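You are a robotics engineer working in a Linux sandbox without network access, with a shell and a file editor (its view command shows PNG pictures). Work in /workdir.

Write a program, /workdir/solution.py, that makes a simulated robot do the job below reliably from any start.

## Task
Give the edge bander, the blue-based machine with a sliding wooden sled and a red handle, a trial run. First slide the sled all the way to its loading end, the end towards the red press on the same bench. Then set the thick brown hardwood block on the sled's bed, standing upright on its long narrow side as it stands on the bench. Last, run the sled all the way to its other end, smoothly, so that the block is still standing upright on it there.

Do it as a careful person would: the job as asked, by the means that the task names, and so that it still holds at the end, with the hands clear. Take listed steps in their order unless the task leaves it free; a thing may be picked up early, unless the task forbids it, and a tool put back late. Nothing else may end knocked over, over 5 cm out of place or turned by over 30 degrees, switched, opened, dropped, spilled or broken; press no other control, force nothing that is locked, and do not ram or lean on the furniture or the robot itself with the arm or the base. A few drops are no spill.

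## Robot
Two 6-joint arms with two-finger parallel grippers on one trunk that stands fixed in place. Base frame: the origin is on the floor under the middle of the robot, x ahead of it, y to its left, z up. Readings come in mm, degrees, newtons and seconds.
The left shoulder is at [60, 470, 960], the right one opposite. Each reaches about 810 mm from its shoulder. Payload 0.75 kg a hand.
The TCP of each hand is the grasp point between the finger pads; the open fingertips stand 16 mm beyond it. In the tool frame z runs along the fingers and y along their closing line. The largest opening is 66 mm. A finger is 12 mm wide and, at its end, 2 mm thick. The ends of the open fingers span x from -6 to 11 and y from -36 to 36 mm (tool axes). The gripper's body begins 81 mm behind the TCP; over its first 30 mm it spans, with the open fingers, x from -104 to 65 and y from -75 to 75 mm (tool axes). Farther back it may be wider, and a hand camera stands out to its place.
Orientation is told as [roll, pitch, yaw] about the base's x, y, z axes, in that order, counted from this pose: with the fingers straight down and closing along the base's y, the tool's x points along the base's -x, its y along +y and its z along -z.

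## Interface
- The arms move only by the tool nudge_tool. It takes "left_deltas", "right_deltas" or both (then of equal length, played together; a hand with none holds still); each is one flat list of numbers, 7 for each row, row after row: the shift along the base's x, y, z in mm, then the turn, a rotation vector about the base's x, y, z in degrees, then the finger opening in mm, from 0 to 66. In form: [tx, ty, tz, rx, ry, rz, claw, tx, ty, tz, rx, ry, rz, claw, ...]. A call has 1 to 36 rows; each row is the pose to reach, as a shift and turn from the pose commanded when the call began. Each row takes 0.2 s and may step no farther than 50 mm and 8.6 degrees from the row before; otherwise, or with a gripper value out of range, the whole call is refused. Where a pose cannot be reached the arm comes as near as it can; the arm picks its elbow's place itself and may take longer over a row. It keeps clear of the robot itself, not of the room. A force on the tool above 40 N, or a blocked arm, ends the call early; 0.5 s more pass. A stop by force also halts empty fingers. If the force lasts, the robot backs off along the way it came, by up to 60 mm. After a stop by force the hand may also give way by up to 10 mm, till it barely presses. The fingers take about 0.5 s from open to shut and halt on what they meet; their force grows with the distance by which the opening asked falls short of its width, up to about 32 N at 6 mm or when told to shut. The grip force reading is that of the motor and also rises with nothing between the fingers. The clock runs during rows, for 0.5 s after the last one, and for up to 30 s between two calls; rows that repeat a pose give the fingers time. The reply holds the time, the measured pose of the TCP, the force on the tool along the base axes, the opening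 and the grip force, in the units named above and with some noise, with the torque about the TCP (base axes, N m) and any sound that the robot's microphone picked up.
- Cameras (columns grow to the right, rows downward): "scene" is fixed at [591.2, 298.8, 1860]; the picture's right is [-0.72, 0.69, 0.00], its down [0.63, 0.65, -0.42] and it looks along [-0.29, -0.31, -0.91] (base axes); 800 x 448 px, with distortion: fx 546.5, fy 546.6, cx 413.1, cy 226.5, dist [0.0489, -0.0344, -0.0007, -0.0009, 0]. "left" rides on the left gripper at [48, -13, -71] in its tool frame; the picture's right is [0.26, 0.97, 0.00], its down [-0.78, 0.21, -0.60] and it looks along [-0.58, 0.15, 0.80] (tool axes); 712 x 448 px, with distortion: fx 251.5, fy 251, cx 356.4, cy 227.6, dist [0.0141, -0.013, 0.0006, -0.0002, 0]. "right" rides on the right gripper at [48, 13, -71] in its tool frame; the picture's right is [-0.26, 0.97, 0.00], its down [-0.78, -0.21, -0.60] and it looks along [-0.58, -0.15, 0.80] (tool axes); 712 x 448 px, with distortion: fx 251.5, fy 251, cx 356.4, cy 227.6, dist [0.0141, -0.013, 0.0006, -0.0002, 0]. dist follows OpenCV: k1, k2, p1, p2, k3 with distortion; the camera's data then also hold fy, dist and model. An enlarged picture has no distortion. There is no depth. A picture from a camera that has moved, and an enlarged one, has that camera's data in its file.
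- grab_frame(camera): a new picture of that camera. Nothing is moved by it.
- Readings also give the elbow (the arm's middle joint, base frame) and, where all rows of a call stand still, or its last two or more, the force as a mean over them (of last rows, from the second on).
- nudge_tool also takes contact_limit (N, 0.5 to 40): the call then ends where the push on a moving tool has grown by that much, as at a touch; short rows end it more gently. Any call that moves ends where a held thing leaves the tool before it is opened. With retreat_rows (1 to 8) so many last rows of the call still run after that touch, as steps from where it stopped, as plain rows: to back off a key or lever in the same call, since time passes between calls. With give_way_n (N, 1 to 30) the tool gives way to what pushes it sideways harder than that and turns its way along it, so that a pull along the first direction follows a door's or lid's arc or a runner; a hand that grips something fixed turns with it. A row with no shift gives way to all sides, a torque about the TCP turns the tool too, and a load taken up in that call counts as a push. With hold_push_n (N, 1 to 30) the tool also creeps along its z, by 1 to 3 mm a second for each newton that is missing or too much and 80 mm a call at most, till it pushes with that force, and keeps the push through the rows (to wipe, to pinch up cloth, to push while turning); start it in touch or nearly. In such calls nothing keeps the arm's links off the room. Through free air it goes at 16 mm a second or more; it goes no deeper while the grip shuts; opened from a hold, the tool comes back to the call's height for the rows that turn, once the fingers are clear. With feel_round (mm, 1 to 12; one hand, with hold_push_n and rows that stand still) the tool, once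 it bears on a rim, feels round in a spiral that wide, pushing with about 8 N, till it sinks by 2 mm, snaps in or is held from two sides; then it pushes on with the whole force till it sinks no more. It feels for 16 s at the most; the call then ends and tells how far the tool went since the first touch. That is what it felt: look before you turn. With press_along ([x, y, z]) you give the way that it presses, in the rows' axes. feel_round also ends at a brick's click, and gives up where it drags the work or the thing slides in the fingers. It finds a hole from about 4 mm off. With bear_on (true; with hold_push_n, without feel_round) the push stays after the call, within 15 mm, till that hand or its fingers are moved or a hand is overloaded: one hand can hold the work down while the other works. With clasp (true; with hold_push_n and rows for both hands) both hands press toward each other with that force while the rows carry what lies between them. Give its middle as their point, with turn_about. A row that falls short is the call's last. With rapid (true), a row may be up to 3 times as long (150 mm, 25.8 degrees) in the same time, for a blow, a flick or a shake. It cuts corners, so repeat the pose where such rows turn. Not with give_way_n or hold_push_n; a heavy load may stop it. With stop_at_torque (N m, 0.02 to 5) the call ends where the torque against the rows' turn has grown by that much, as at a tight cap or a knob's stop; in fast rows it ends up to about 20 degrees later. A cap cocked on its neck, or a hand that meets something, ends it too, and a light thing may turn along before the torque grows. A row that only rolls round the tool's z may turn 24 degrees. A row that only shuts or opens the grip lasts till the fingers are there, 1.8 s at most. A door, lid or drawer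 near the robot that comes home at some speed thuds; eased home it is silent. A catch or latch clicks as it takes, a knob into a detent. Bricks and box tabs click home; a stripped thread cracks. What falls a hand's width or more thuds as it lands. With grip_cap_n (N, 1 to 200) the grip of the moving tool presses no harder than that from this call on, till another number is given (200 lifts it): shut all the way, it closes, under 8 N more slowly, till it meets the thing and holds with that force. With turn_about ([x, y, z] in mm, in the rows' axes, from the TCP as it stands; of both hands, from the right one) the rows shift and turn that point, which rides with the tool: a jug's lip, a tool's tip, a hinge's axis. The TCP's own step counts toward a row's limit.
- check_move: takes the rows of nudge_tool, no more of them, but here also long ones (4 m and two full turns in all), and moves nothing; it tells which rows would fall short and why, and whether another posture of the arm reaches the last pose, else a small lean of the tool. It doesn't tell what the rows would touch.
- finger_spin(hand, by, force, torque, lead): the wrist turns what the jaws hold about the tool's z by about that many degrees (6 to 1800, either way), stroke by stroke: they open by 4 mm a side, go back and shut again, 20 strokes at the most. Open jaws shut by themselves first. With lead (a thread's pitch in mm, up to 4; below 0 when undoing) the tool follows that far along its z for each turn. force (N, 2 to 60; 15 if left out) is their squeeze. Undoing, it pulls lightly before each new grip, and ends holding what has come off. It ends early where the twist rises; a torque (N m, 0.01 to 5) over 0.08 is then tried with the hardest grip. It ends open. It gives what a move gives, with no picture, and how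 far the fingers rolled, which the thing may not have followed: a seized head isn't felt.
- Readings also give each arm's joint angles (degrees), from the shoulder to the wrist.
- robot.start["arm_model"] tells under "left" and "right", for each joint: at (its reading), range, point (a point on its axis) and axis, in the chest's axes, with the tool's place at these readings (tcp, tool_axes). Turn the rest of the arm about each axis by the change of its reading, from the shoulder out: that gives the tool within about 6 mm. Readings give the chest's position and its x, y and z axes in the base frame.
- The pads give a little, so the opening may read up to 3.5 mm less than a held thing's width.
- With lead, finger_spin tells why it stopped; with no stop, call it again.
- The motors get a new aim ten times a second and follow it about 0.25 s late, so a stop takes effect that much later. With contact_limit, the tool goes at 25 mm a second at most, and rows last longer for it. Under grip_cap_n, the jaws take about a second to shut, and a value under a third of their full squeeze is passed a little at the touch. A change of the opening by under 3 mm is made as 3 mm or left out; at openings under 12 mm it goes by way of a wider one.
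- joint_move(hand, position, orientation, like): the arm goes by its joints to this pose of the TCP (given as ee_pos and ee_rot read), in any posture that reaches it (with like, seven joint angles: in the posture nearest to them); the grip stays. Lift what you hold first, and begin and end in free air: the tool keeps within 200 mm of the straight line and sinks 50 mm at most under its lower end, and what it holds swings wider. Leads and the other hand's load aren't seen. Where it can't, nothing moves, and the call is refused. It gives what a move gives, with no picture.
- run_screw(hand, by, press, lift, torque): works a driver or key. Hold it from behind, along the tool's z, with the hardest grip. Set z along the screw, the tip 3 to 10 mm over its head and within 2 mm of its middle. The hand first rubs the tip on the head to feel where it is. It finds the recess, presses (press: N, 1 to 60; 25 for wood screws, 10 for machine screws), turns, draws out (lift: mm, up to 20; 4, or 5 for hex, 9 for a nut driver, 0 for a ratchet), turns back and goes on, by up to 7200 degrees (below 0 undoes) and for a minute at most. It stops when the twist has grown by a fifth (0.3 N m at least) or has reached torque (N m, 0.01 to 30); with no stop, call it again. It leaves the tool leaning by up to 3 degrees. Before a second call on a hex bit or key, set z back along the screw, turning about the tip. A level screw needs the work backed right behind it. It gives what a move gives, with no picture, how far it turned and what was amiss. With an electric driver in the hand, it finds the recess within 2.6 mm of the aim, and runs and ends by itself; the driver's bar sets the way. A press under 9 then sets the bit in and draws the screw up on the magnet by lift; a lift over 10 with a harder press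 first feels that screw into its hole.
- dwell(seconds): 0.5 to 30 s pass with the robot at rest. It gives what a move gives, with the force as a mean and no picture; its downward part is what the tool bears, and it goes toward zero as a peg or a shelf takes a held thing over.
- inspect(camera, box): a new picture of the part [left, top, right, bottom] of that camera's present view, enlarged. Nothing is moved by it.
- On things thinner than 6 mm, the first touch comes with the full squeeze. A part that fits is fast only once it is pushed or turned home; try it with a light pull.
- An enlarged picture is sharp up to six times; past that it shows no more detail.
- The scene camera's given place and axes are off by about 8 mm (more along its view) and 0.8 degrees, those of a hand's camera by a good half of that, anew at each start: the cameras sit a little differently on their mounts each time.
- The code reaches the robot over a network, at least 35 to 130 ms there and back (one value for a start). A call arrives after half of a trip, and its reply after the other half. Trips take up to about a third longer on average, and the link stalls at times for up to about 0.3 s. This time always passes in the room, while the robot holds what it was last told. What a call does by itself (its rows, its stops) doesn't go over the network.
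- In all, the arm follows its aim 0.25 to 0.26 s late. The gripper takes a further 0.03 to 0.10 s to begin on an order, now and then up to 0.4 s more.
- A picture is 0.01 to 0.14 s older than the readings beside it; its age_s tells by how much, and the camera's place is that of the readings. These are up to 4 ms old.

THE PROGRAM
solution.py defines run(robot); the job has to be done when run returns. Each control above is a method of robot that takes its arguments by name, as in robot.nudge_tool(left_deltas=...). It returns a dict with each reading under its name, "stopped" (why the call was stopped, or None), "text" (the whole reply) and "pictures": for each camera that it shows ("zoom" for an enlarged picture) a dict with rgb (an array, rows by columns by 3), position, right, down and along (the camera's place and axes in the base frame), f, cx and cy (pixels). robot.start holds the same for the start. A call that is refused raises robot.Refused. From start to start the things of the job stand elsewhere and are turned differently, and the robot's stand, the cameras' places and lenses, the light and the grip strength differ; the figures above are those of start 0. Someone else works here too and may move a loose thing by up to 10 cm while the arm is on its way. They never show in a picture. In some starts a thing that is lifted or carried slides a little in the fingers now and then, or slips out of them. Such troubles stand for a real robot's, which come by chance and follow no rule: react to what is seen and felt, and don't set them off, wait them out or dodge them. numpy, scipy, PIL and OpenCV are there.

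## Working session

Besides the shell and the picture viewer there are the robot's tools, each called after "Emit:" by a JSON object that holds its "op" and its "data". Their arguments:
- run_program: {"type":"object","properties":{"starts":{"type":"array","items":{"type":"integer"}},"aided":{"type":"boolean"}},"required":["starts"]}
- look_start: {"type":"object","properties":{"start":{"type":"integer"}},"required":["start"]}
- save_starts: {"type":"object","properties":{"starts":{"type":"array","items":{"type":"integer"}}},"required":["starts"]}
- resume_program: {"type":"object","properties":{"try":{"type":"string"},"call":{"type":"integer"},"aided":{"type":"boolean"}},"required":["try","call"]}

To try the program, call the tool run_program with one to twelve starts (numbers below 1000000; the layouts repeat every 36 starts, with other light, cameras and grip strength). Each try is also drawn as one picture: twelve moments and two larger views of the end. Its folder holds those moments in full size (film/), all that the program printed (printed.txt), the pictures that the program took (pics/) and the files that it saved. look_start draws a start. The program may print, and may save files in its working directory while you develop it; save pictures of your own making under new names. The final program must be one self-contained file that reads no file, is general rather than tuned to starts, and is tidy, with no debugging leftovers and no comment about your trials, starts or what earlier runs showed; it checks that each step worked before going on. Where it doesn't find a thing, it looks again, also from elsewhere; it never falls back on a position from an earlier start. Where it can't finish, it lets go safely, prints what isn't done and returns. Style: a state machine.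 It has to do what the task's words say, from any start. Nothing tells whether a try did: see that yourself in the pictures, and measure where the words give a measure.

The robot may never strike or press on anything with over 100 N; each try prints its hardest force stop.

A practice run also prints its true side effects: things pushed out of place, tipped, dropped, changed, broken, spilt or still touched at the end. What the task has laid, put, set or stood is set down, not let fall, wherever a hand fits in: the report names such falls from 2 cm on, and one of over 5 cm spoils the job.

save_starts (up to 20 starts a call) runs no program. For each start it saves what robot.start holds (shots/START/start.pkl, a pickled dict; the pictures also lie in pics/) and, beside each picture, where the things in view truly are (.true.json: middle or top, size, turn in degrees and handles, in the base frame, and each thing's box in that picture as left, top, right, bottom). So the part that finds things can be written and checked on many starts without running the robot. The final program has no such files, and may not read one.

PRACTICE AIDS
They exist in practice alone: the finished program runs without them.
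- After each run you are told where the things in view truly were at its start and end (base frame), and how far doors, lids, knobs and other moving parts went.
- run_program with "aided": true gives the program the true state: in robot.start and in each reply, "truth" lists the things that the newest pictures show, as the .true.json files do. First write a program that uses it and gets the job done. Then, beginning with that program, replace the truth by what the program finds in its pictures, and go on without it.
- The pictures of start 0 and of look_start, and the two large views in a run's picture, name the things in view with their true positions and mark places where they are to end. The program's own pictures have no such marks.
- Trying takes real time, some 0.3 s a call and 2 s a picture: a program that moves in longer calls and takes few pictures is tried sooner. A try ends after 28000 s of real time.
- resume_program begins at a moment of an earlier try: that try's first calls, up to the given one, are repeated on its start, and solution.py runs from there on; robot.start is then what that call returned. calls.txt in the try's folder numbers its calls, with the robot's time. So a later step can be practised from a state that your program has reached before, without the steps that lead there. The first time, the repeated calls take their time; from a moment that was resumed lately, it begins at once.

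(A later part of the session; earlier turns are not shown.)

```bash
cd /workdir && ls && cat build.sh && wc -l src/*.py dev/debug.py && cat src/p1_head.py
```

```text
build.sh
dev
pics
runs
shots
solution.py
src
src_010
start0
#!/bin/bash
cd /workdir
python3 - "$1" <<'P'
import glob,sys
s='\n\n\n'.join(open(f).read().strip('\n') for f in sorted(glob.glob('src/p*.py')))+'\n'
if sys.argv[1]=='debug': s+=open('dev/debug.py').read()
open('solution.py','w').write(s)
compile(s,'solution.py','exec')
P
  127 src/p1_head.py
  374 src/p2_vision.py
  192 src/p3_arm.py
  149 src/p4_plan.py
  438 src/p5_job.py
   76 dev/debug.py
 1356 total
"""Trial run of the edge bander: sled to the loading end, block onto its bed, sled to the far end.

The right hand works the sled and watches the loading; the left hand carries the block.
Things are located by fitting their outlines to the pictures. Units: mm, degrees, newtons.
"""
from collections import Counter, namedtuple
from copy import copy
from enum import Enum, auto
from itertools import islice, product

import cv2
import numpy as np
from scipy.spatial.transform import Rotation

ACROSS, ALONG, UP = np.eye(3)

# The sled's frame: origin in the middle of the handle's bar, x into the machine, y towards the
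# sled's end stop, z up. The machine's frame is that of the sled at its loading end.
# Boxes are given by their lowest and highest corners.
TRAVEL = 280.0
BED_Z, BENCH_Z = -6.0, -66.0
HANDLE_RADIUS, HANDLE_LEG, HANDLE_BEND = 6.8, 60.0, 13.0
SLED_BOXES = np.array([[[43, -129.5, -14], [208, 129.5, BED_Z]],
                       [[43, -129.5, BED_Z], [61, 121.5, 12]],
                       [[43, 121.5, BED_Z], [168, 129.5, 8]]])
HANDLE_BOX = np.array([[-7, -67, -7], [43, 67, 7]])
FOOT_BOXES = np.array([[[8, -470, BENCH_Z], [410, 190, -54]],
                       [[18, -450, -54], [238, 170, -16]]])
TOWER_BOXES = np.array([[[225, -450, BENCH_Z], [400, -25, 130]],
                        [[176, -250, BED_Z], [240, -120, 62]],
                        [[222, -40, BENCH_Z], [420, 160, 25]]])
FREE_BED = np.array([[61, -129.5], [176, 121.5]])

# The press's frame: origin on the bench, under the near corner of its dark control box.
PRESS_CONTROL = np.array([[0, 0, 20], [118, 95, 153]])
PRESS_BOXES = np.array([PRESS_CONTROL, [[-22, 53, 0], [258, 505, 20]], [[-20, 55, 45], [0, 85, 85]],
                        [[13, 125, 0], [223, 465, 165]], [[58, 105, 0], [178, 505, 340]]])

BLOCK = np.array([160.0, 40.0, 85.0])
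BLOCK_BOX = np.array([-BLOCK / 2, BLOCK / 2])
BLOCK_CORNERS = np.array([[x, y, z] for x in (-1, 1) for y in (-1, 1) for z in (-1, 1)]) * BLOCK / 2

OPEN = 66.0
CAMERA = np.array([48.0, 0.0, -71.0])
FINGER_EDGE = np.array([[17.2, 50.9, -23.6], [9.5, 33.0, 16.0], [-0.8, 33.0, 16.0], [-14.8, 36.7, -23.5]])


# ---------------------------------------------------------------- geometry

def unit(vector):
    vector = np.asarray(vector, float)
    return vector / np.maximum(np.linalg.norm(vector, axis=-1, keepdims=True), 1e-9)


def turn(vector):
    return Rotation.from_rotvec(vector, degrees=True).as_matrix()


def turn_vector(matrix):
    return Rotation.from_matrix(matrix).as_rotvec(degrees=True)


def azimuth(vector):
    return np.degrees(np.arctan2(vector[1], vector[0]))


def heading(degrees):
    return turn(UP * degrees)[:, 0]


class Pose:
    """A place p and axes R (as columns)."""

    def __init__(self, p, R=None):
        self.p = np.array(p, float)
        self.R = np.eye(3) if R is None else np.array(R, float)

    def __mul__(self, other):
        return Pose(self.out(other.p), self.R @ other.R)

    def out(self, local):
        return np.asarray(local, float) @ self.R.T + self.p

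    def into(self, world):
        return (np.asarray(world, float) - self.p) @ self.R

    def inverse(self):
        return Pose(-self.p @ self.R, self.R.T)

    def shifted(self, by):
        return Pose(self.p + by, self.R)

    def toward(self, other, part):
        return Pose(self.p + part * (other.p - self.p), turn(part * turn_vector(other.R @ self.R.T)) @ self.R)

    def apart(self, other):
        """Distance and angle to another pose."""
        return np.linalg.norm(other.p - self.p), np.linalg.norm(turn_vector(other.R @ self.R.T))


def standing(point, yaw):
    return Pose(point, turn(UP * yaw))


def tilt_of(pose):
    return np.degrees(np.arccos(np.clip(pose.R[2, 2], -1, 1)))


def ray_entry(eye, points, box):
    """Where the rays from the eye through the points enter the box: 1 is at the point, inf a miss."""
    direction = points - eye
    direction[np.abs(direction) < 1e-9] = 1e-9
    t = (np.asarray(box, float)[:, None] - eye) / direction
    near, far = t.min(0).max(1), t.max(0).min(1)
    return np.where((near < far) & (far > 0), near, np.inf)


def box_distance(points, box):
    """Signed distance of points from a box."""
    beyond = np.maximum(box[0] - points, points - box[1])
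    return np.linalg.norm(np.maximum(beyond, 0), axis=-1) + np.minimum(beyond.max(-1), 0)


def grid(*axes):
    return np.stack(np.meshgrid(*axes, indexing="ij"), -1).reshape(-1, len(axes)).astype(float)
```

```bash
cd /workdir && cat src/p5_job.py
```

```text
# ---------------------------------------------------------------- the job

class State(Enum):
    FIND_MACHINE = auto()
    MEASURE_SLED = auto()
    FIND_PRESS = auto()
    GRIP_HANDLE = auto()
    SLIDE_SLED = auto()
    RELEASE_HANDLE = auto()
    WATCH_BED = auto()
    CHECK_BED = auto()
    FIND_BLOCK = auto()
    APPROACH_BLOCK = auto()
    ALIGN_FINGERS = auto()
    GRIP_BLOCK = auto()
    LIFT_BLOCK = auto()
    CARRY_BLOCK = auto()
    LINE_UP_BLOCK = auto()
    SET_BLOCK = auto()
    PUT_BLOCK_BACK = auto()
    RELEASE_BLOCK = auto()
    CHECK_RESULT = auto()
    GIVE_UP = auto()
    DONE = auto()


MOST_VISITS, MOST_REGRIPS = 12, 3
FOUND, FOLLOWED = 0.68, 0.5
HANDLE_OPENING = 42.0
STEPS = ("the sled has not been slid to its loading end", "the block does not stand on the sled's bed",
         "the sled has not been run to its other end with the block standing on it")


class Job:
    """Each state is the method of its name, and returns the next state."""

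    def __init__(self, robot):
        self.robot = robot
        readings = dict(robot.start)
        self.left, self.right = Arm(robot, "left", readings), Arm(robot, "right", readings)
        self.shop = Workshop(self.left.chest)
        self.steps_done = 0
        self.press_side = None
        self.scene_eye = None
        self.stalled = False
        self.misses = self.slides = 0
        self.search = self.transfer = None
        self.hold = self.grip_view = None
        self.way_back = []
        self.load = None

    def run(self):
        state, visits = State.FIND_MACHINE, Counter()
        while state is not State.DONE:
            visits[state] += 1
            if visits[state] > MOST_VISITS:
                state = State.GIVE_UP
            try:
                state = getattr(self, state.name.lower())()
            except self.robot.Refused as refusal:
                print("A call was refused:", refusal)
                state = State.DONE if state is State.GIVE_UP else State.GIVE_UP
        print("Not done: " + "; ".join(STEPS[self.steps_done:]) + "." if self.steps_done < len(STEPS) else "Done.")

    # ------------------------------------------------------------ moving and looking

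    def travel(self, arm, goal):
        stops = self.shop.route(arm, goal)
        return bool(stops) and arm.glide(stops)

    def park(self, arm):
        side = np.sign(arm.joints.shoulder[1])
        return self.travel(arm, Pose(arm.joints.shoulder + [210, -side * 40, 170], leaning(180, 0)))

    def aim_camera(self, arm, target, side, rise, distance):
        """Brings a hand's camera to that side of the target, leaning the hand as reach and room allow."""
        for lean in np.array([0, 10, -10, 20]) + 66 - rise:
            goal = arm.viewpoint(target, side, rise, distance, lean)
            if arm.joints.reserve(goal) > REACH_RESERVE and self.travel(arm, goal):
                return True
        return False

    def scene(self):
        view = View(self.robot.grab_frame(camera="scene")["pictures"]["scene"])
        view.eye = self.scene_eye or view.eye
        return view

    def sled_end(self, side):
        return self.shop.machine * Pose(ALONG * TRAVEL * min(side, 0))

    # ------------------------------------------------------------ the machine and the press

    def machine_views(self):
        yield self.scene()
        self.park(self.left)
        self.park(self.right)
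        yield self.scene()
        for arm, y in ((self.right, -150), (self.left, 150), (self.right, -450), (self.left, 450)):
            if self.travel(arm, self.shop.chest * Pose([330, y, 190], leaning(180, 20))):
                yield arm.look()
                self.park(arm)

    def find_machine(self):
        for view in self.machine_views():
            sled = find_sled(view, self.shop.chest.p[2] + np.arange(-220, 81, 60))
            if merit(sled) > FOUND:
                view.eye = sled.eye
                machine = find_machine(view, sled.pose)
                if machine.quality > 0.4:
                    self.shop.sled, self.shop.machine = sled.pose, machine.pose
                    return State.MEASURE_SLED
        return State.GIVE_UP

    def measure_sled(self):
        change = self.see_sled(12) if self.hover_at_handle() else None
        if change is None:
            self.park(self.right)
            return State.FIND_MACHINE
        self.shop.machine = self.shop.machine.shifted(change)
        return State.GRIP_HANDLE if self.shop.press else State.FIND_PRESS

    def find_press(self):
        machine = self.shop.machine
        for arm, end, side in ((self.left, 1, 215), (self.left, 1, 245), (self.left, 1, 180), (self.right, -1, 145)):
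            beyond = machine.out([110, FOOT_BOXES[0, (end + 1) // 2, 1] + end * 270, BENCH_Z + 75])
            if not self.aim_camera(arm, beyond, side, 38, 300):
                continue
            view = arm.look()
            red = red_on_bench(view, machine, end)
            if len(red) > 100:
                self.press_side = end
                found = find_press(view, machine, red[np.argmin(machine.into(red)[:, :2].sum(1))])
                if merit(found) > FOLLOWED:
                    self.shop.press = Pose([*found.pose.p[:2], machine.p[2] + BENCH_Z], machine.R)
                    return State.GRIP_HANDLE
        return State.GIVE_UP

    # ------------------------------------------------------------ the sled

    def handle_grasp(self, back):
        """The tool across the handle's bar, leaning away from the machine, and drawn back by so much."""
        return self.shop.sled * Pose([0, -20, 4], turn(-20 * ALONG) @ leaning(270, 0)) * Pose(-UP * back)

    def see_sled(self, doubt):
        """Updates the sled's place from the right hand's camera; how far that moved it, or None."""
        view = self.right.look()
        if self.load:
            view = view.without(self.shop.sled * self.load, BLOCK_BOX)
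        found = fit(view, sled_outline, self.shop.sled, eye_turn=3.5, shift=doubt)
        if merit(found) < FOLLOWED:
            return None
        change, self.shop.sled = found.pose.p - self.shop.sled.p, found.pose
        return change

    def hover_at_handle(self):
        self.right.opening = HANDLE_OPENING
        goal = self.handle_grasp(115)
        return self.right.pose.apart(goal)[0] < 20 or self.travel(self.right, goal)

    def grip_handle(self):
        arm, self.stalled = self.right, False
        if not self.hover_at_handle() or not arm.glide([arm.with_lag(self.handle_grasp(55))], 60) or self.see_sled(5) is None:
            return State.RELEASE_HANDLE
        if not arm.glide([arm.with_lag(self.handle_grasp(0))], 60) or not arm.settle(self.handle_grasp(0), within=6):
            return State.RELEASE_HANDLE
        return State.SLIDE_SLED if 6 < arm.set_fingers(0) < 18 else State.RELEASE_HANDLE

    def slide_sled(self):
        arm, shop = self.right, self.shop
        side = self.press_side if self.steps_done == 0 else -self.press_side
        way, start = side * shop.machine.R[:, 1], arm.pose.p
        distance = (self.sled_end(side).p - shop.sled.p) @ way
        if distance > 8:
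            arm.glide([arm.aim.shifted(way * (distance - 4))], 48)
        self.stalled = arm.creep(way, 30)
        shop.sled = shop.sled.shifted(way * ((arm.pose.p - start) @ way))
        shop.block = shop.sled * self.load if self.load else shop.block
        return State.RELEASE_HANDLE

    def release_handle(self):
        arm, shop = self.right, self.shop
        arm.set_fingers(HANDLE_OPENING)
        arm.glide([arm.aim * Pose(-UP * 115)], 90)
        if self.see_sled((3, 10, 3)) is None:
            return State.FIND_MACHINE
        side = self.press_side if self.steps_done == 0 else -self.press_side
        short = side * shop.sled.into(self.sled_end(side).p)[1]
        if not self.stalled or short > 10:
            return State.GRIP_HANDLE
        if self.steps_done:
            return State.CHECK_RESULT
        shop.machine = shop.machine.shifted(shop.sled.p - self.sled_end(side).p)
        self.steps_done = 1
        return State.WATCH_BED

    def watch_bed(self):
        """Sets the right hand's camera beside the bed, and trues the scene camera on the sled."""
        self.aim_at_bed()
        found = fit(self.scene(), sled_outline, self.shop.sled, eye_shift=8, eye_turn=0.8)
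        if merit(found) > FOLLOWED:
            self.scene_eye = found.eye
        return State.CHECK_BED

    def aim_at_bed(self):
        self.right.opening = OPEN
        return self.aim_camera(self.right, self.shop.sled.out([100, 10, 60]), 219, 32, 270)

    def bed_views(self, block):
        """The pictures that show the sled in its place, with their cameras trued on it."""
        for look, doubts in ((self.right.look, dict(eye_turn=3.5, eye_shift=3)), (self.scene, dict(eye_shift=3, eye_turn=0.3))):
            view = look()
            sled = fit(view.without(block, BLOCK_BOX), sled_outline, self.shop.sled, **doubts)
            if merit(sled) > FOLLOWED:
                view.eye, view.tool = sled.eye, None
                yield view

    def on_bed(self, block):
        """Whether the block's foot is level with the free part of the bed, and inside it."""
        foot = self.shop.sled.into(block.out(BLOCK_CORNERS[BLOCK_CORNERS[:, 2] < 0]))
        return np.all(box_distance(foot[:, :2], FREE_BED) < 5) and np.all(np.abs(foot[:, 2] - BED_Z) < 14)

    def see_bed(self):
        """Whether the sled is in its place, and the block if that stands upright on or at the bed."""
        usual, sled_seen = self.shop.sled * standing([*BED_PLACES[0][:2], BED_Z + BLOCK[2] / 2], 90), False
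        for view in self.bed_views(usual):
            sled_seen, found = True, find_block(view, self.shop.machine, usual.p)
            if merit(found) > FOUND:
                return True, found.pose
        return sled_seen, None

    def check_bed(self):
        self.park(self.left)
        sled_seen, self.shop.block = self.see_bed()
        self.search, self.load = self.block_views(), None
        if not sled_seen:
            self.steps_done = 0
            return State.FIND_MACHINE
        if not self.shop.block:
            return State.FIND_BLOCK
        if not self.on_bed(self.shop.block):
            return State.APPROACH_BLOCK
        self.steps_done, self.load = 2, self.shop.sled.inverse() * self.shop.block
        return State.GRIP_HANDLE

    # ------------------------------------------------------------ taking the block

    def block_views(self):
        for _ in range(2):
            yield self.scene()
            for y, side, rise in ((330, 190, 55), (300, 240, 50), (380, 140, 55), (80, 140, 50), (560, 180, 55)):
                if self.aim_camera(self.left, self.shop.machine.out([30, y, BENCH_Z + 40]), side, rise, 300):
                    yield self.left.look()
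            self.park(self.left)

    def find_block(self):
        """Goes on through the viewpoints, so that each new attempt looks from elsewhere."""
        for view in self.search:
            found = find_block(view, self.shop.machine)
            if merit(found) > FOUND:
                self.shop.block = found.pose
                return State.APPROACH_BLOCK
        return State.GIVE_UP

    def plan_transfer(self):
        plans = islice(self.shop.plans(self.left, detour=self.misses >= 2), 20)
        return next((way for way, stops in plans if self.left.can_follow(stops)), None)

    def see_block(self, expected):
        """The block as the left hand's camera shows it, and that camera's true turn from its reading."""
        view = self.left.look()
        found = fit(view, block_outline, expected, eye_turn=(3, 3, 0), shift=(10, 10, 5), spin=(0, 0, 4))
        if merit(found) < FOUND:
            found = max(found, find_block(view, self.shop.machine, expected.p), key=merit)
        if merit(found) < FOUND - 0.1:
            return None, None
        flipped = found.pose.R[:, 0] @ expected.R[:, 0] < 0
        return found.pose * standing([0, 0, 0], 180 * flipped), found.eye.R @ view.eye.R.T

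    def approach_block(self):
        self.transfer = self.plan_transfer()
        if self.transfer is None:
            return State.FIND_BLOCK
        block = self.transfer.block
        seen = self.travel(self.left, self.shop.approach(block, self.transfer.grip)[0]) and self.see_block(block)[0]
        if not seen:
            self.misses += 1
            return State.FIND_BLOCK
        self.shop.block = Pose([*seen.p[:2], block.p[2]], seen.R)
        mm, degrees = self.shop.block.apart(block)
        if mm > 18 or degrees > 10:
            return State.APPROACH_BLOCK
        self.transfer = self.transfer._replace(block=self.shop.block)
        return State.ALIGN_FINGERS

    def align_fingers(self):
        """Brings the open fingers just over the block, corrects by sight, and lowers them round it."""
        arm, block, bias = self.left, self.transfer.block, np.eye(3)

        def go_to(stage, speed):
            goal = self.shop.approach(block, self.transfer.grip)[stage]
            goal = Pose(goal.p, bias.T @ goal.R)
            return arm.glide([arm.with_lag(goal)], speed) and (stage < 2 or arm.settle(goal, within=6))

        for _ in range(3):
            seen, bias = self.see_block(block) if go_to(1, 100) else (None, None)
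            if not seen or seen.apart(self.transfer.block)[0] > 35 or seen.apart(self.transfer.block)[1] > 12:
                break
            block, change = seen, seen.apart(block)[0]
            if change < 8:
                if not go_to(2, 50):
                    break
                self.hold = block.inverse() * arm.pose
                return State.GRIP_BLOCK
        self.misses += 1
        arm.glide([arm.aim.shifted(UP * 70)], 60)
        return State.FIND_BLOCK

    def holds_block(self):
        return BLOCK[1] - 7 < self.left.reading("width") < BLOCK[1] + 5

    def grip_block(self):
        self.left.set_fingers(0)
        self.hold, self.shop.block = Pose(self.hold.p * [1, 0, 1], self.hold.R), None
        if not self.holds_block():
            return State.RELEASE_BLOCK
        self.misses, self.way_back, self.grip_view = 0, [], self.left.look()
        return State.LIFT_BLOCK

    def has_slid(self):
        """Whether the hand's camera sees past the block where it did not when it was gripped."""
        slid = uncovered(self.grip_view, self.left.look(), self.grip_view.tool * self.hold.inverse()) > 0.25
        self.slides += slid
        return slid and self.slides <= MOST_REGRIPS

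    def lift_block(self):
        arm = self.left
        start, rise = arm.pose.p[2], self.transfer.carry[0].p[2] - self.transfer.block.p[2]
        for height in np.linspace(start, start + rise, 1 + round(rise / CARRY_GAP))[1:]:
            risen = arm.rise_to(height)
            if not self.holds_block():
                return State.RELEASE_BLOCK
            if not risen or self.has_slid():
                return State.PUT_BLOCK_BACK
        return State.CARRY_BLOCK

    # ------------------------------------------------------------ setting the block down

    def carry_block(self):
        arm = self.left
        stops = [arm.pose] + [pose * self.hold for pose in self.transfer.carry[1:]]
        moved = arm.glide([arm.with_lag(stop) for stop in stops[1:]], 110)
        self.way_back = stops[:1 + np.argmin([Path([arm.pose, stop]).length for stop in stops])][::-1]
        if not self.holds_block():
            return State.RELEASE_BLOCK
        return State.LINE_UP_BLOCK if moved else State.PUT_BLOCK_BACK

    def held_block(self):
        """Where the block in the fingers is; over the bed by sight, and None if the sled is gone."""
        block = self.left.pose * self.hold.inverse()
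        if not self.on_bed(self.transfer.target):
            return block
        sled_seen = False
        for view in self.bed_views(block):
            sled_seen = True
            for shift, spin in ((7, 4), (14, (4, 12, 5))):
                found = fit(view, block_outline, block, shift=shift, spin=spin)
                if merit(found) > FOUND - 0.1:
                    self.hold = found.pose.inverse() * self.left.pose
                    return found.pose
        return block if sled_seen else None

    def gap_under(self, block):
        return block.out(BLOCK_CORNERS)[:, 2].min() - self.transfer.target.out(BLOCK_CORNERS)[:, 2].min()

    def line_up_block(self):
        arm, target, block = self.left, self.transfer.target, self.held_block()
        if not block:
            return State.PUT_BLOCK_BACK
        shift, swing = (target.p - block.p) * [1, 1, 0], azimuth(target.R.T @ block.R[:, 0])
        if np.linalg.norm(shift) > 8 or abs(swing) > 5:
            arm.glide([Pose(arm.aim.p + shift + UP * max(0, 35 - self.gap_under(block)), turn(-UP * swing) @ arm.aim.R)], 40)
        return State.SET_BLOCK if self.holds_block() else State.RELEASE_BLOCK

    def set_block(self):
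        arm, stalled = self.left, False
        for _ in range(4):
            gap = self.gap_under(self.held_block() or arm.pose * self.hold.inverse())
            if stalled and gap < 4:
                break
            if gap > 15:
                arm.glide([arm.aim.shifted(-UP * (gap - 10))], 40)
            stalled = arm.creep(-UP, 30)
            if not self.holds_block():
                break
        return State.RELEASE_BLOCK

    def put_block_back(self):
        """Takes the block back the way it came, and feels it down: it may hang lower than it was gripped."""
        arm = self.left
        if self.way_back:
            arm.glide([arm.with_lag(stop) for stop in self.way_back], 110)
        height = (arm.pose * self.hold.inverse()).p[2] - self.transfer.block.p[2]
        if self.holds_block() and arm.glide([arm.aim.shifted(-UP * max(25, height - 45))], 40):
            arm.creep(-UP, 80)
            arm.creep(-UP, 60)
        return State.RELEASE_BLOCK

    def release_block(self):
        arm = self.left
        arm.set_fingers(OPEN)
        back = unit(arm.pose.R[:, 0] * [1, 1, 0])
        arm.glide([arm.aim.shifted(back * 35 + UP * 80)], 60)
        self.hold = None
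        return State.CHECK_BED

    # ------------------------------------------------------------ the end

    def check_result(self):
        self.aim_at_bed()
        block = self.see_bed()[1]
        self.steps_done = 3 if block and self.on_bed(block) else 1
        self.park(self.right)
        return State.DONE

    def give_up(self):
        if self.hold and self.holds_block():
            self.put_block_back()
        for arm, opening in ((self.left, OPEN), (self.right, HANDLE_OPENING)):
            if arm.opening < opening:
                arm.set_fingers(opening)
                arm.glide([arm.aim.shifted(UP * 90)], 60)
            self.park(arm)
        return State.DONE


def run(robot):
    Job(robot).run()
```

```bash
cd /workdir && cat src/p2_vision.py
```

```text
# ---------------------------------------------------------------- pictures

# Tints are made of log colour ratios, which shadows and exposure leave alone. Each is high on
# the thing that it is named after, and scaled so that its step at an outline is about 1.
RED, WOOD, BROWN, COLD, DARK, SLATE = range(6)


class View:
    """A picture and its camera. A hand's camera has its place from the tool and the mount."""

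    def __init__(self, picture):
        axes = np.array([picture["right"], picture["down"], picture["along"]], float).T
        self.eye = Pose(picture["position"], Rotation.from_matrix(axes).as_matrix())
        self.tool = None
        self.focal = np.array([picture["f"], picture.get("fy") or picture["f"]], float)
        self.centre = np.array([picture["cx"], picture["cy"]], float)
        self.dist = np.zeros(5) if picture.get("dist") is None else np.array(picture["dist"], float)
        self.rgb = np.asarray(picture["rgb"])[..., :3]
        self.size = np.array(self.rgb.shape[1::-1])
        self.hidden = np.zeros(self.rgb.shape[:2], np.uint8)
        log = np.log(cv2.GaussianBlur(self.rgb.astype(np.float32), (0, 0), 0.7) + 6)
        over_green, over_blue = log[..., 0] - log[..., 1], log[..., 0] - log[..., 2]
        self.redness = cv2.GaussianBlur(over_green - 0.5 * over_blue, (0, 0), 1.0)
        brown = (over_green + 0.6 * over_blue) / 0.28 - 18 * np.clip(self.redness - 0.08, 0, 0.35)
        slate = cv2.morphologyEx(-1.6 * over_blue - 0.8 * log[..., 0], cv2.MORPH_CLOSE,
                                 cv2.getStructuringElement(cv2.MORPH_ELLIPSE, (19, 19)))
        self.tints = np.stack([over_green / 0.45, over_blue / 0.35, brown, -over_blue / 0.35, -log[..., 1] / 0.8, slate])
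        self.blurred = {}

    def ride(self, tool, mount, opening):
        """Place the camera on the tool and mask out the fingers."""
        self.tool, self.eye = tool, tool * mount
        for side in (1, -1):
            edge = (FINGER_EDGE - ALONG * (OPEN - opening) / 2) * [1, side, 1]
            a, b, c, d = self.pixels(mount.into(edge))
            wedge = [b + 900 * unit(a - b), b, c, c + 900 * unit(d - c)]
            cv2.fillPoly(self.hidden, [np.int32(wedge)], 1)
        self.hidden = cv2.dilate(self.hidden, np.ones((9, 9), np.uint8))

    def without(self, pose, box):
        """This view with a box masked out."""
        corners = self.project(pose.out(grid(*(box + [[-5], [5]]).T)))
        view = copy(self)
        view.hidden = cv2.fillConvexPoly(self.hidden.copy(), cv2.convexHull(np.int32(corners)), 1)
        return view

    def pixels(self, local):
        """Pixels of points in the camera's axes."""
        depth = np.maximum(local[..., 2], 1e-3)
        x, y = np.clip(local[..., 0] / depth, -1.9, 1.9), np.clip(local[..., 1] / depth, -1.9, 1.9)
        k1, k2, p1, p2, k3 = self.dist
        r2 = np.minimum(x * x + y * y, 2.8)
        gain = 1 + r2 * (k1 + r2 * (k2 + r2 * k3))
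        u = x * gain + 2 * p1 * x * y + p2 * (r2 + 2 * x * x)
        v = y * gain + p1 * (r2 + 2 * y * y) + 2 * p2 * x * y
        return np.stack([u, v], -1) * self.focal + self.centre

    def project(self, world):
        return self.pixels(self.eye.into(world))

    def on_plane(self, pixels, height):
        """The points at this height that the pixels show."""
        flat = (pixels - self.centre) / self.focal
        for _ in range(5):
            flat = flat + (pixels - self.pixels(np.c_[flat, np.ones(len(flat))])) / self.focal
        rays = np.c_[flat, np.ones(len(flat))] @ self.eye.R.T
        return self.eye.p + rays * ((height - self.eye.p[2]) / np.minimum(rays[:, 2], -1e-3))[:, None]

    def nearest(self, image, pixels):
        at = np.clip(np.rint(pixels).astype(int), 0, self.size - 1)
        return image[..., at[..., 1], at[..., 0]]

    def shows(self, pixels):
        inside = np.all((pixels >= 2) & (pixels < self.size - 3), axis=-1)
        return inside & (self.nearest(self.hidden, pixels) == 0)

    def tint(self, blur, kinds, pixels):
        if blur not in self.blurred:
            self.blurred[blur] = np.stack([cv2.GaussianBlur(tint, (0, 0), blur) for tint in self.tints])
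        at = np.clip(np.rint(pixels).astype(int), 0, self.size - 1)
        return self.blurred[blur][kinds, at[..., 1], at[..., 0]]

    def contrast(self, blur, kinds, pixels, normals):
        """How well outlines at these pixels (last axis but one) part a tint from its surroundings."""
        reach = normals * blur * 1.2
        step = self.tint(blur, kinds, pixels - reach) - self.tint(blur, kinds, pixels + reach)
        shown = self.shows(pixels)
        return (np.clip(step, -0.3, 0.8) * shown).mean(-1) / np.maximum(shown.mean(-1), 0.6)

    def edges_near(self, kinds, pixels, normals, reach):
        """Offset along each normal, and strength, of the sharpest fall of the tint."""
        steps = np.arange(-reach - 2, reach + 2.01, 0.5)
        beside = normals[:, ::-1] * [1, -1]
        spots = (pixels[:, None, None] + normals[:, None, None] * steps[:, None, None]
                 + beside[:, None, None] * np.arange(-2.0, 3.0)[:, None]).astype(np.float32)
        profile = np.zeros(spots.shape[:2])
        for kind in np.unique(kinds):
            some = spots[kinds == kind]
            values = cv2.remap(self.tints[kind], some.reshape(len(some), -1, 2), None, cv2.INTER_LINEAR,
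                               borderMode=cv2.BORDER_REPLICATE)
            profile[kinds == kind] = values.reshape(some.shape[:-1]).mean(-1)
        fall, slope = profile[:, :-8] - profile[:, 8:], profile[:, 2:-6] - profile[:, 6:-2]
        rows, peak = np.arange(len(pixels)), np.argmax(slope, 1)
        k = np.clip(peak, 1, slope.shape[1] - 2)
        before, top, after = slope[rows, k - 1], slope[rows, k], slope[rows, k + 1]
        fine = np.clip(0.5 * (before - after) / np.minimum(before - 2 * top + after, -1e-6), -1, 1)
        return steps[k + 4] + 0.5 * fine, np.where(k == peak, fall[rows, k], 0)


# ---------------------------------------------------------------- outlines
# An outline, for an eye in the thing's frame, is rows of (point, direction, outward) and their tints.

def boxes_rim(eye, boxes, spacing):
    rows = []
    for box in np.asarray(boxes, float):
        for k, i, j in ((0, 1, 2), (1, 2, 0), (2, 0, 1)):
            count = max(2, int((box[1, k] - box[0, k]) / spacing))
            for si, sj in ((0, 0), (0, 1), (1, 0), (1, 1)):
                if ((eye[i] - box[si, i]) * (si - 0.5) > 0) != ((eye[j] - box[sj, j]) * (sj - 0.5) > 0):
                    edge = np.zeros((count, 3, 3))
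                    edge[:, 0, k] = box[0, k] + (np.arange(count) + 0.5) / count * (box[1, k] - box[0, k])
                    edge[:, 0, i], edge[:, 0, j], edge[:, 1, k] = box[si, i], box[sj, j], 1
                    side = unit(np.cross(edge[:, 1], edge[:, 0] - eye))
                    edge[:, 2] = side * np.sign((side * (edge[:, 0] - box.mean(0))).sum(1))[:, None]
                    rows.append(edge)
    rows = np.concatenate(rows) if rows else np.zeros((0, 3, 3))
    return rows[np.all([np.isinf(ray_entry(eye, rows[:, 0] + rows[:, 2], box)) for box in boxes], 0)]


def sled_outline(eye):
    bend, angles = HANDLE_BEND, np.radians([22, 45, 68])
    half = np.vstack([np.c_[np.zeros(8), np.linspace(3, HANDLE_LEG - bend, 8)],
                      np.c_[bend - bend * np.cos(angles), HANDLE_LEG - bend + bend * np.sin(angles)],
                      np.c_[np.linspace(bend, 34, 6), np.full(6, HANDLE_LEG)]])
    line = np.c_[np.vstack([half[::-1] * [1, -1], half]), np.zeros(2 * len(half))]
    direction = unit(np.gradient(line, axis=0))
    side = unit(np.cross(direction, line - eye))
    tube = np.concatenate([np.stack([line + s * HANDLE_RADIUS * side, direction, s * side], 1) for s in (1, -1)])
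    tube = tube[np.all([ray_entry(eye, tube[:, 0], box) > 1 for box in SLED_BOXES], 0)]
    wood = boxes_rim(eye, SLED_BOXES, 7)
    return np.concatenate([tube, wood]), np.r_[np.full(len(tube), RED), np.full(len(wood), WOOD)]


def foot_outline(eye):
    """The two ends of the machine's foot, against the bench."""
    rows = boxes_rim(eye, FOOT_BOXES, 6)
    rows = rows[(rows[:, 1, 0] == 1) & (rows[:, 0, 0] < FOOT_BOXES[1, 1, 0])]
    return rows, np.full(len(rows), COLD)


def block_outline(eye):
    rows = boxes_rim(eye, [BLOCK_BOX], 2.5)
    return rows, np.full(len(rows), BROWN)


def control_outline(eye):
    rows = boxes_rim(eye, [PRESS_CONTROL], 4)
    return rows, np.full(len(rows), SLATE)


def finger_outline(_eye):
    rows = []
    for corners in (FINGER_EDGE, FINGER_EDGE * [1, -1, 1]):
        for a, b, count in zip(corners, corners[1:], (12, 4, 12)):
            points = a + ((np.arange(count) + 0.5) / count)[:, None] * (b - a)
            rows.append(np.stack([points, np.tile(unit(b - a), (count, 1)), unit(points - corners.mean(0))], 1))
    rows = np.concatenate(rows)
    return rows, np.full(len(rows), DARK)


def outward(at, ahead, beside):
    """Picture normals of an outline, from the pixels of its points, directions and outward steps."""
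    normals = unit(ahead - at)[:, ::-1] * [1, -1]
    return normals * np.sign(((beside - at) * normals).sum(1))[:, None]


# ---------------------------------------------------------------- fitting

# quality: the part of the visible outline that lies on an edge; share: the part that is visible.
Fit = namedtuple("Fit", "pose eye quality share")
NO_FIT = Fit(None, None, 0.0, 0.0)
SEARCH_ROUNDS = ((10, 3000, 100), (6, 2000, 60), (6, 1200, 40), (4, 1000, 40), (4, 600, 30), (2, 600, 30), (2, 400, 20))


class OutlineFit:
    """Shifts and turns a thing, and the camera, within their doubts till the outline meets the picture.

    A doubt is one number or three (the camera's in base axes, the thing's in its own).
    A hand's camera turns about the TCP, as the hand's own error does.
    """

    def __init__(self, view, outline, pose, eye_shift=0, eye_turn=0, shift=0, spin=0):
        self.view, self.outline, self.pose = view, outline, pose
        self.doubt = np.concatenate([np.broadcast_to(d, 3) for d in (eye_shift, eye_turn, shift, spin)]).astype(float)
        self.free = np.flatnonzero(self.doubt)

    def frames(self, states):
        full = np.zeros((len(states), 12))
        full[:, self.free] = states * self.doubt[self.free]
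        eye, swing = self.view.eye, turn(full[:, 3:6])
        pivot = (self.view.tool or eye).p
        return (pivot + full[:, :3] + swing @ (eye.p - pivot), swing @ eye.R,
                self.pose.out(full[:, 6:9]), self.pose.R @ turn(full[:, 9:]))

    def project(self, states, points):
        eye_p, eye_R, p, R = self.frames(states)
        return self.view.pixels(points @ (R.transpose(0, 2, 1) @ eye_R) + (p - eye_p)[:, None] @ eye_R)

    def trace(self, state):
        """The visible outline at this state, evenly spaced in the picture, and how the state moves it."""
        eye_p, _, p, R = (part[0] for part in self.frames(state[None]))
        rows, kinds = self.outline((eye_p - p) @ R)
        at, ahead, beside = (self.project(state[None], rows[:, 0] + step)[0] for step in (0, rows[:, 1], rows[:, 2]))
        seen = self.view.shows(at)
        lengths, count = np.linalg.norm(ahead - at, axis=1) * seen, min(seen.sum(), 120)
        some = np.searchsorted(np.cumsum(lengths), (np.arange(count) + 0.5) * lengths.sum() / max(count, 1))
        points, normals = rows[some, 0], outward(at, ahead, beside)[some]
        moved = self.project(state + 0.01 * np.eye(len(state)), points)
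        slopes = ((moved - at[some]) * normals).sum(-1).T / 0.01
        return points, kinds[some], at[some], normals, slopes, seen.sum() / max(len(seen), 1)

    def solve(self, seed):
        random = np.random.default_rng(seed)
        one = np.eye(len(self.free))
        state, spread = random.normal(size=len(one)) * (seed > 0), one
        for blur, count, keep in SEARCH_ROUNDS:
            points, kinds, _, normals, slopes, _ = self.trace(state)
            if len(points) < 12:
                return NO_FIT
            least = np.linalg.inv(one + slopes.T @ slopes / (len(points) * (0.3 * blur) ** 2))
            tries = random.multivariate_normal(state, spread + 0.5 * least, count, check_valid="ignore")
            tries[0] = state
            score = self.view.contrast(blur, kinds, self.project(tries, points), normals) - 0.002 * (tries ** 2).sum(1)
            best = tries[np.argsort(-score)[:keep]]
            state = best[:keep // 4].mean(0)
            spread = (best - state).T @ (best - state) / keep
        for reach in (7, 5, 4, 3, 3):
            points, kinds, at, normals, slopes, share = self.trace(state)
            if len(points) < 12:
                return NO_FIT
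            offsets, strength = self.view.edges_near(kinds, at, normals, reach)
            change = np.zeros(len(state))
            for _ in range(6):
                weight = np.clip(strength - 0.2, 0, 0.6) / (1 + ((offsets - slopes @ change) / (0.3 * reach)) ** 2) ** 2
                change = np.linalg.solve(slopes.T @ (slopes * weight[:, None]) + one, slopes.T @ (weight * offsets) - state)
            state = state + change
        on_edge = (strength > 0.3) & (np.abs(offsets - slopes @ change) < 1.5)
        eye_p, eye_R, p, R = (part[0] for part in self.frames(state[None]))
        return Fit(Pose(p, R), Pose(eye_p, eye_R), on_edge.mean(), share)


def merit(found):
    return found.quality * min(1.0, found.share / 0.6)


def fit(view, outline, pose, **doubts):
    problem, best = OutlineFit(view, outline, pose, **doubts), NO_FIT
    for seed in range(6):
        best = max(best, problem.solve(seed), key=merit)
        if merit(best) > 0.95 - 0.05 * seed:
            break
    return best


def sweep(view, outline, pose, shifts, blur=3):
    """The best of many shifted copies of a pose, by a quick look: (contrast, pose)."""
    rows, kinds = outline(pose.into(view.eye.p))
    if not len(rows):
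        return 0.0, pose
    normals = outward(*(view.project(pose.out(rows[:, 0] + step)) for step in (0, rows[:, 1], rows[:, 2])))
    score = view.contrast(blur, kinds, view.project(pose.out(rows[:, 0]) + shifts[:, None]), normals)
    return score.max(), pose.shifted(shifts[np.argmax(score)])


# ---------------------------------------------------------------- finding things

def find_sled(view, heights):
    """Tries each red patch that has the handle's length at one of the heights."""
    count, labels, stats, _ = cv2.connectedComponentsWithStats(np.uint8((view.redness > 0.21) & (view.hidden == 0)))
    guesses = []
    for label in range(1, count):
        if stats[label, cv2.CC_STAT_AREA] < 60:
            continue
        pixels = np.argwhere(labels == label)[:, ::-1].astype(float)
        for height in heights:
            points = view.on_plane(pixels[::1 + len(pixels) // 400], height)
            middle, sides, angle = cv2.minAreaRect(np.float32(points[:, :2]))
            if not (60 < max(sides) < 165 and 8 < min(sides) < 75):
                continue
            for yaw in angle + 90 * (sides[0] > sides[1]) + np.array([0, 180]):
                pose = standing(np.r_[middle, height] - 18 * heading(yaw), yaw)
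                shifts = grid(np.arange(-18, 19, 3), np.arange(-40, 41, 4), [0]) @ pose.R.T
                guesses.append(sweep(view, sled_outline, pose, shifts))
    guesses.sort(key=lambda guess: -guess[0])
    fits = [fit(view, sled_outline, pose, eye_turn=3.5 if view.tool else 0, shift=(8, 8, 15), spin=(0, 0, 3))
            for _, pose in guesses[:2]]
    return max(fits, key=merit, default=NO_FIT)


def find_machine(view, sled):
    """The sled's pose at its loading end, from the ends of the machine's foot."""
    shifts = np.arange(-20, TRAVEL + 21, 2)[:, None] * sled.R[:, 1]
    guess = sled.shifted(sled.R[:, 1] * TRAVEL / 2)
    for _ in range(2):
        guess = sweep(view, foot_outline, guess, shifts + sled.p - guess.p)[1]
    return fit(view, foot_outline, guess, shift=(0, 3, 0))


def red_on_bench(view, machine, side):
    """The 10 mm cells beyond one end of the machine (side 1: the end stop's) that look red."""
    end = FOOT_BOXES[0, (side + 1) // 2, 1]
    cells = machine.out(grid(np.arange(-100, 400, 10), end + side * np.arange(60, 900, 10), [BENCH_Z + 20]))
    pixels = view.project(cells)
    return cells[view.shows(pixels) & (view.nearest(view.redness, pixels) > 0.12)]


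def find_block(view, machine, near=None):
    """The standing block: anywhere on the bench beside the machine, or within 150 mm of a point, at its height."""
    height = BENCH_Z + BLOCK[2] / 2 if near is None else machine.into(near)[2]
    across = np.arange(-200, 290, 6)
    local = grid(across, np.arange(-800, 900, 6), [height])
    cells = machine.out(local)
    pixels = view.project(cells)
    inside = box_distance(local[:, :2], FOOT_BOXES[0, :, :2]) > 0 if near is None else np.linalg.norm(cells - near, axis=1) < 150
    usable = view.shows(pixels) & inside
    brown = np.where(view.shows(pixels), view.tint(2, BROWN, pixels), 0).reshape(len(across), -1)
    level = np.where(usable, cv2.GaussianBlur(np.float32(brown), (0, 0), 2).ravel(), -np.inf)
    shifts, guesses = grid(np.arange(-66, 67, 6), np.arange(-66, 67, 6), [0]), []
    for _ in range(7):
        if np.isinf(level.max()):
            break
        seed = cells[np.argmax(level)]
        level[np.linalg.norm(cells - seed, axis=1) < 75] = -np.inf
        guesses.append(max((sweep(view, block_outline, standing(seed, yaw), shifts, 4 if view.tool else 2)
                            for yaw in range(0, 180, 9)), key=lambda guess: guess[0]))
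    guesses.sort(key=lambda guess: -guess[0])
    doubts = dict(eye_turn=(3, 3, 0) if view.tool else 0, shift=(10, 10, 4), spin=(0, 0, 5))
    return max((fit(view, block_outline, pose, **doubts) for _, pose in guesses[:3]), key=merit, default=NO_FIT)


def uncovered(before, after, block):
    """Of the first picture's part that the held block covered, how much looks different in the second."""
    pixels = grid(*(np.arange(8, side - 8, 8) for side in before.size))
    rays = before.eye.out(np.c_[(pixels - before.centre) / before.focal, np.ones(len(pixels))])
    covered = np.isfinite(ray_entry(block.into(before.eye.p), block.into(rays), BLOCK_BOX)) & before.shows(pixels)
    change = [np.abs(after.tint(4, kind, pixels[covered]) - before.tint(4, kind, pixels[covered])) for kind in (BROWN, DARK)]
    return (np.max(change, 0) > 0.6).sum() / max(covered.sum(), 1)


def find_press(view, machine, near):
    """Slides a pattern of the press (grey box, red foot, bench round them) over the bench, then fits the box."""
    pose = Pose(np.r_[near[:2], machine.p[2] + BENCH_Z], machine.R)
    for reach, step in ((240, 12), (36, 4)):
        eye = pose.into(view.eye.p)
        rim = boxes_rim(eye, [PRESS_CONTROL], 10)
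        grey = np.vstack([rim[:, 0] - 7 * rim[:, 2], grid([30, 60, 90], [20, 60], [40, 110])])
        red = np.vstack([grid([-14, -2], np.arange(135, 335, 25), [20]), grid(np.arange(140, 250, 25), [65, 85], [20])])
        bench = np.vstack([grid(np.arange(-10, 131, 14), [-5, -20], [0]), grid([-10, -25], [5, 20, 35], [0]),
                           grid([-34, -50], np.arange(55, 335, 25), [0])])
        red, bench = (part[ray_entry(eye, part, PRESS_CONTROL) > 1] for part in (red, bench))
        shifts = grid(np.arange(-reach, reach + 1, step), np.arange(-reach, reach + 1, step), [0])
        is_red = view.redness > 0.11
        is_wood = (view.tints[WOOD] > 0.95) & ~is_red
        is_grey = ~is_wood & ~is_red & (view.tints[DARK] > -np.log(110) / 0.8)
        votes = []
        for points, matches in ((grey, is_grey), (red, is_red), (bench, is_wood)):
            pixels = view.project(pose.out(points) + shifts[:, None])
            votes.append((view.shows(pixels) * (2.0 * view.nearest(matches, pixels) - 1)).sum(1) / max(len(points), 1))
        total = 0.4 * votes[0] + 0.2 * votes[1] + 0.4 * votes[2]
        pose = pose.shifted(shifts[total >= total.max() - 0.01].mean(0))
    doubts = dict(eye_turn=3, shift=(15, 15, 8)) if view.tool else dict(shift=(8, 8, 3))
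    return fit(view, control_outline, pose, **doubts)
```

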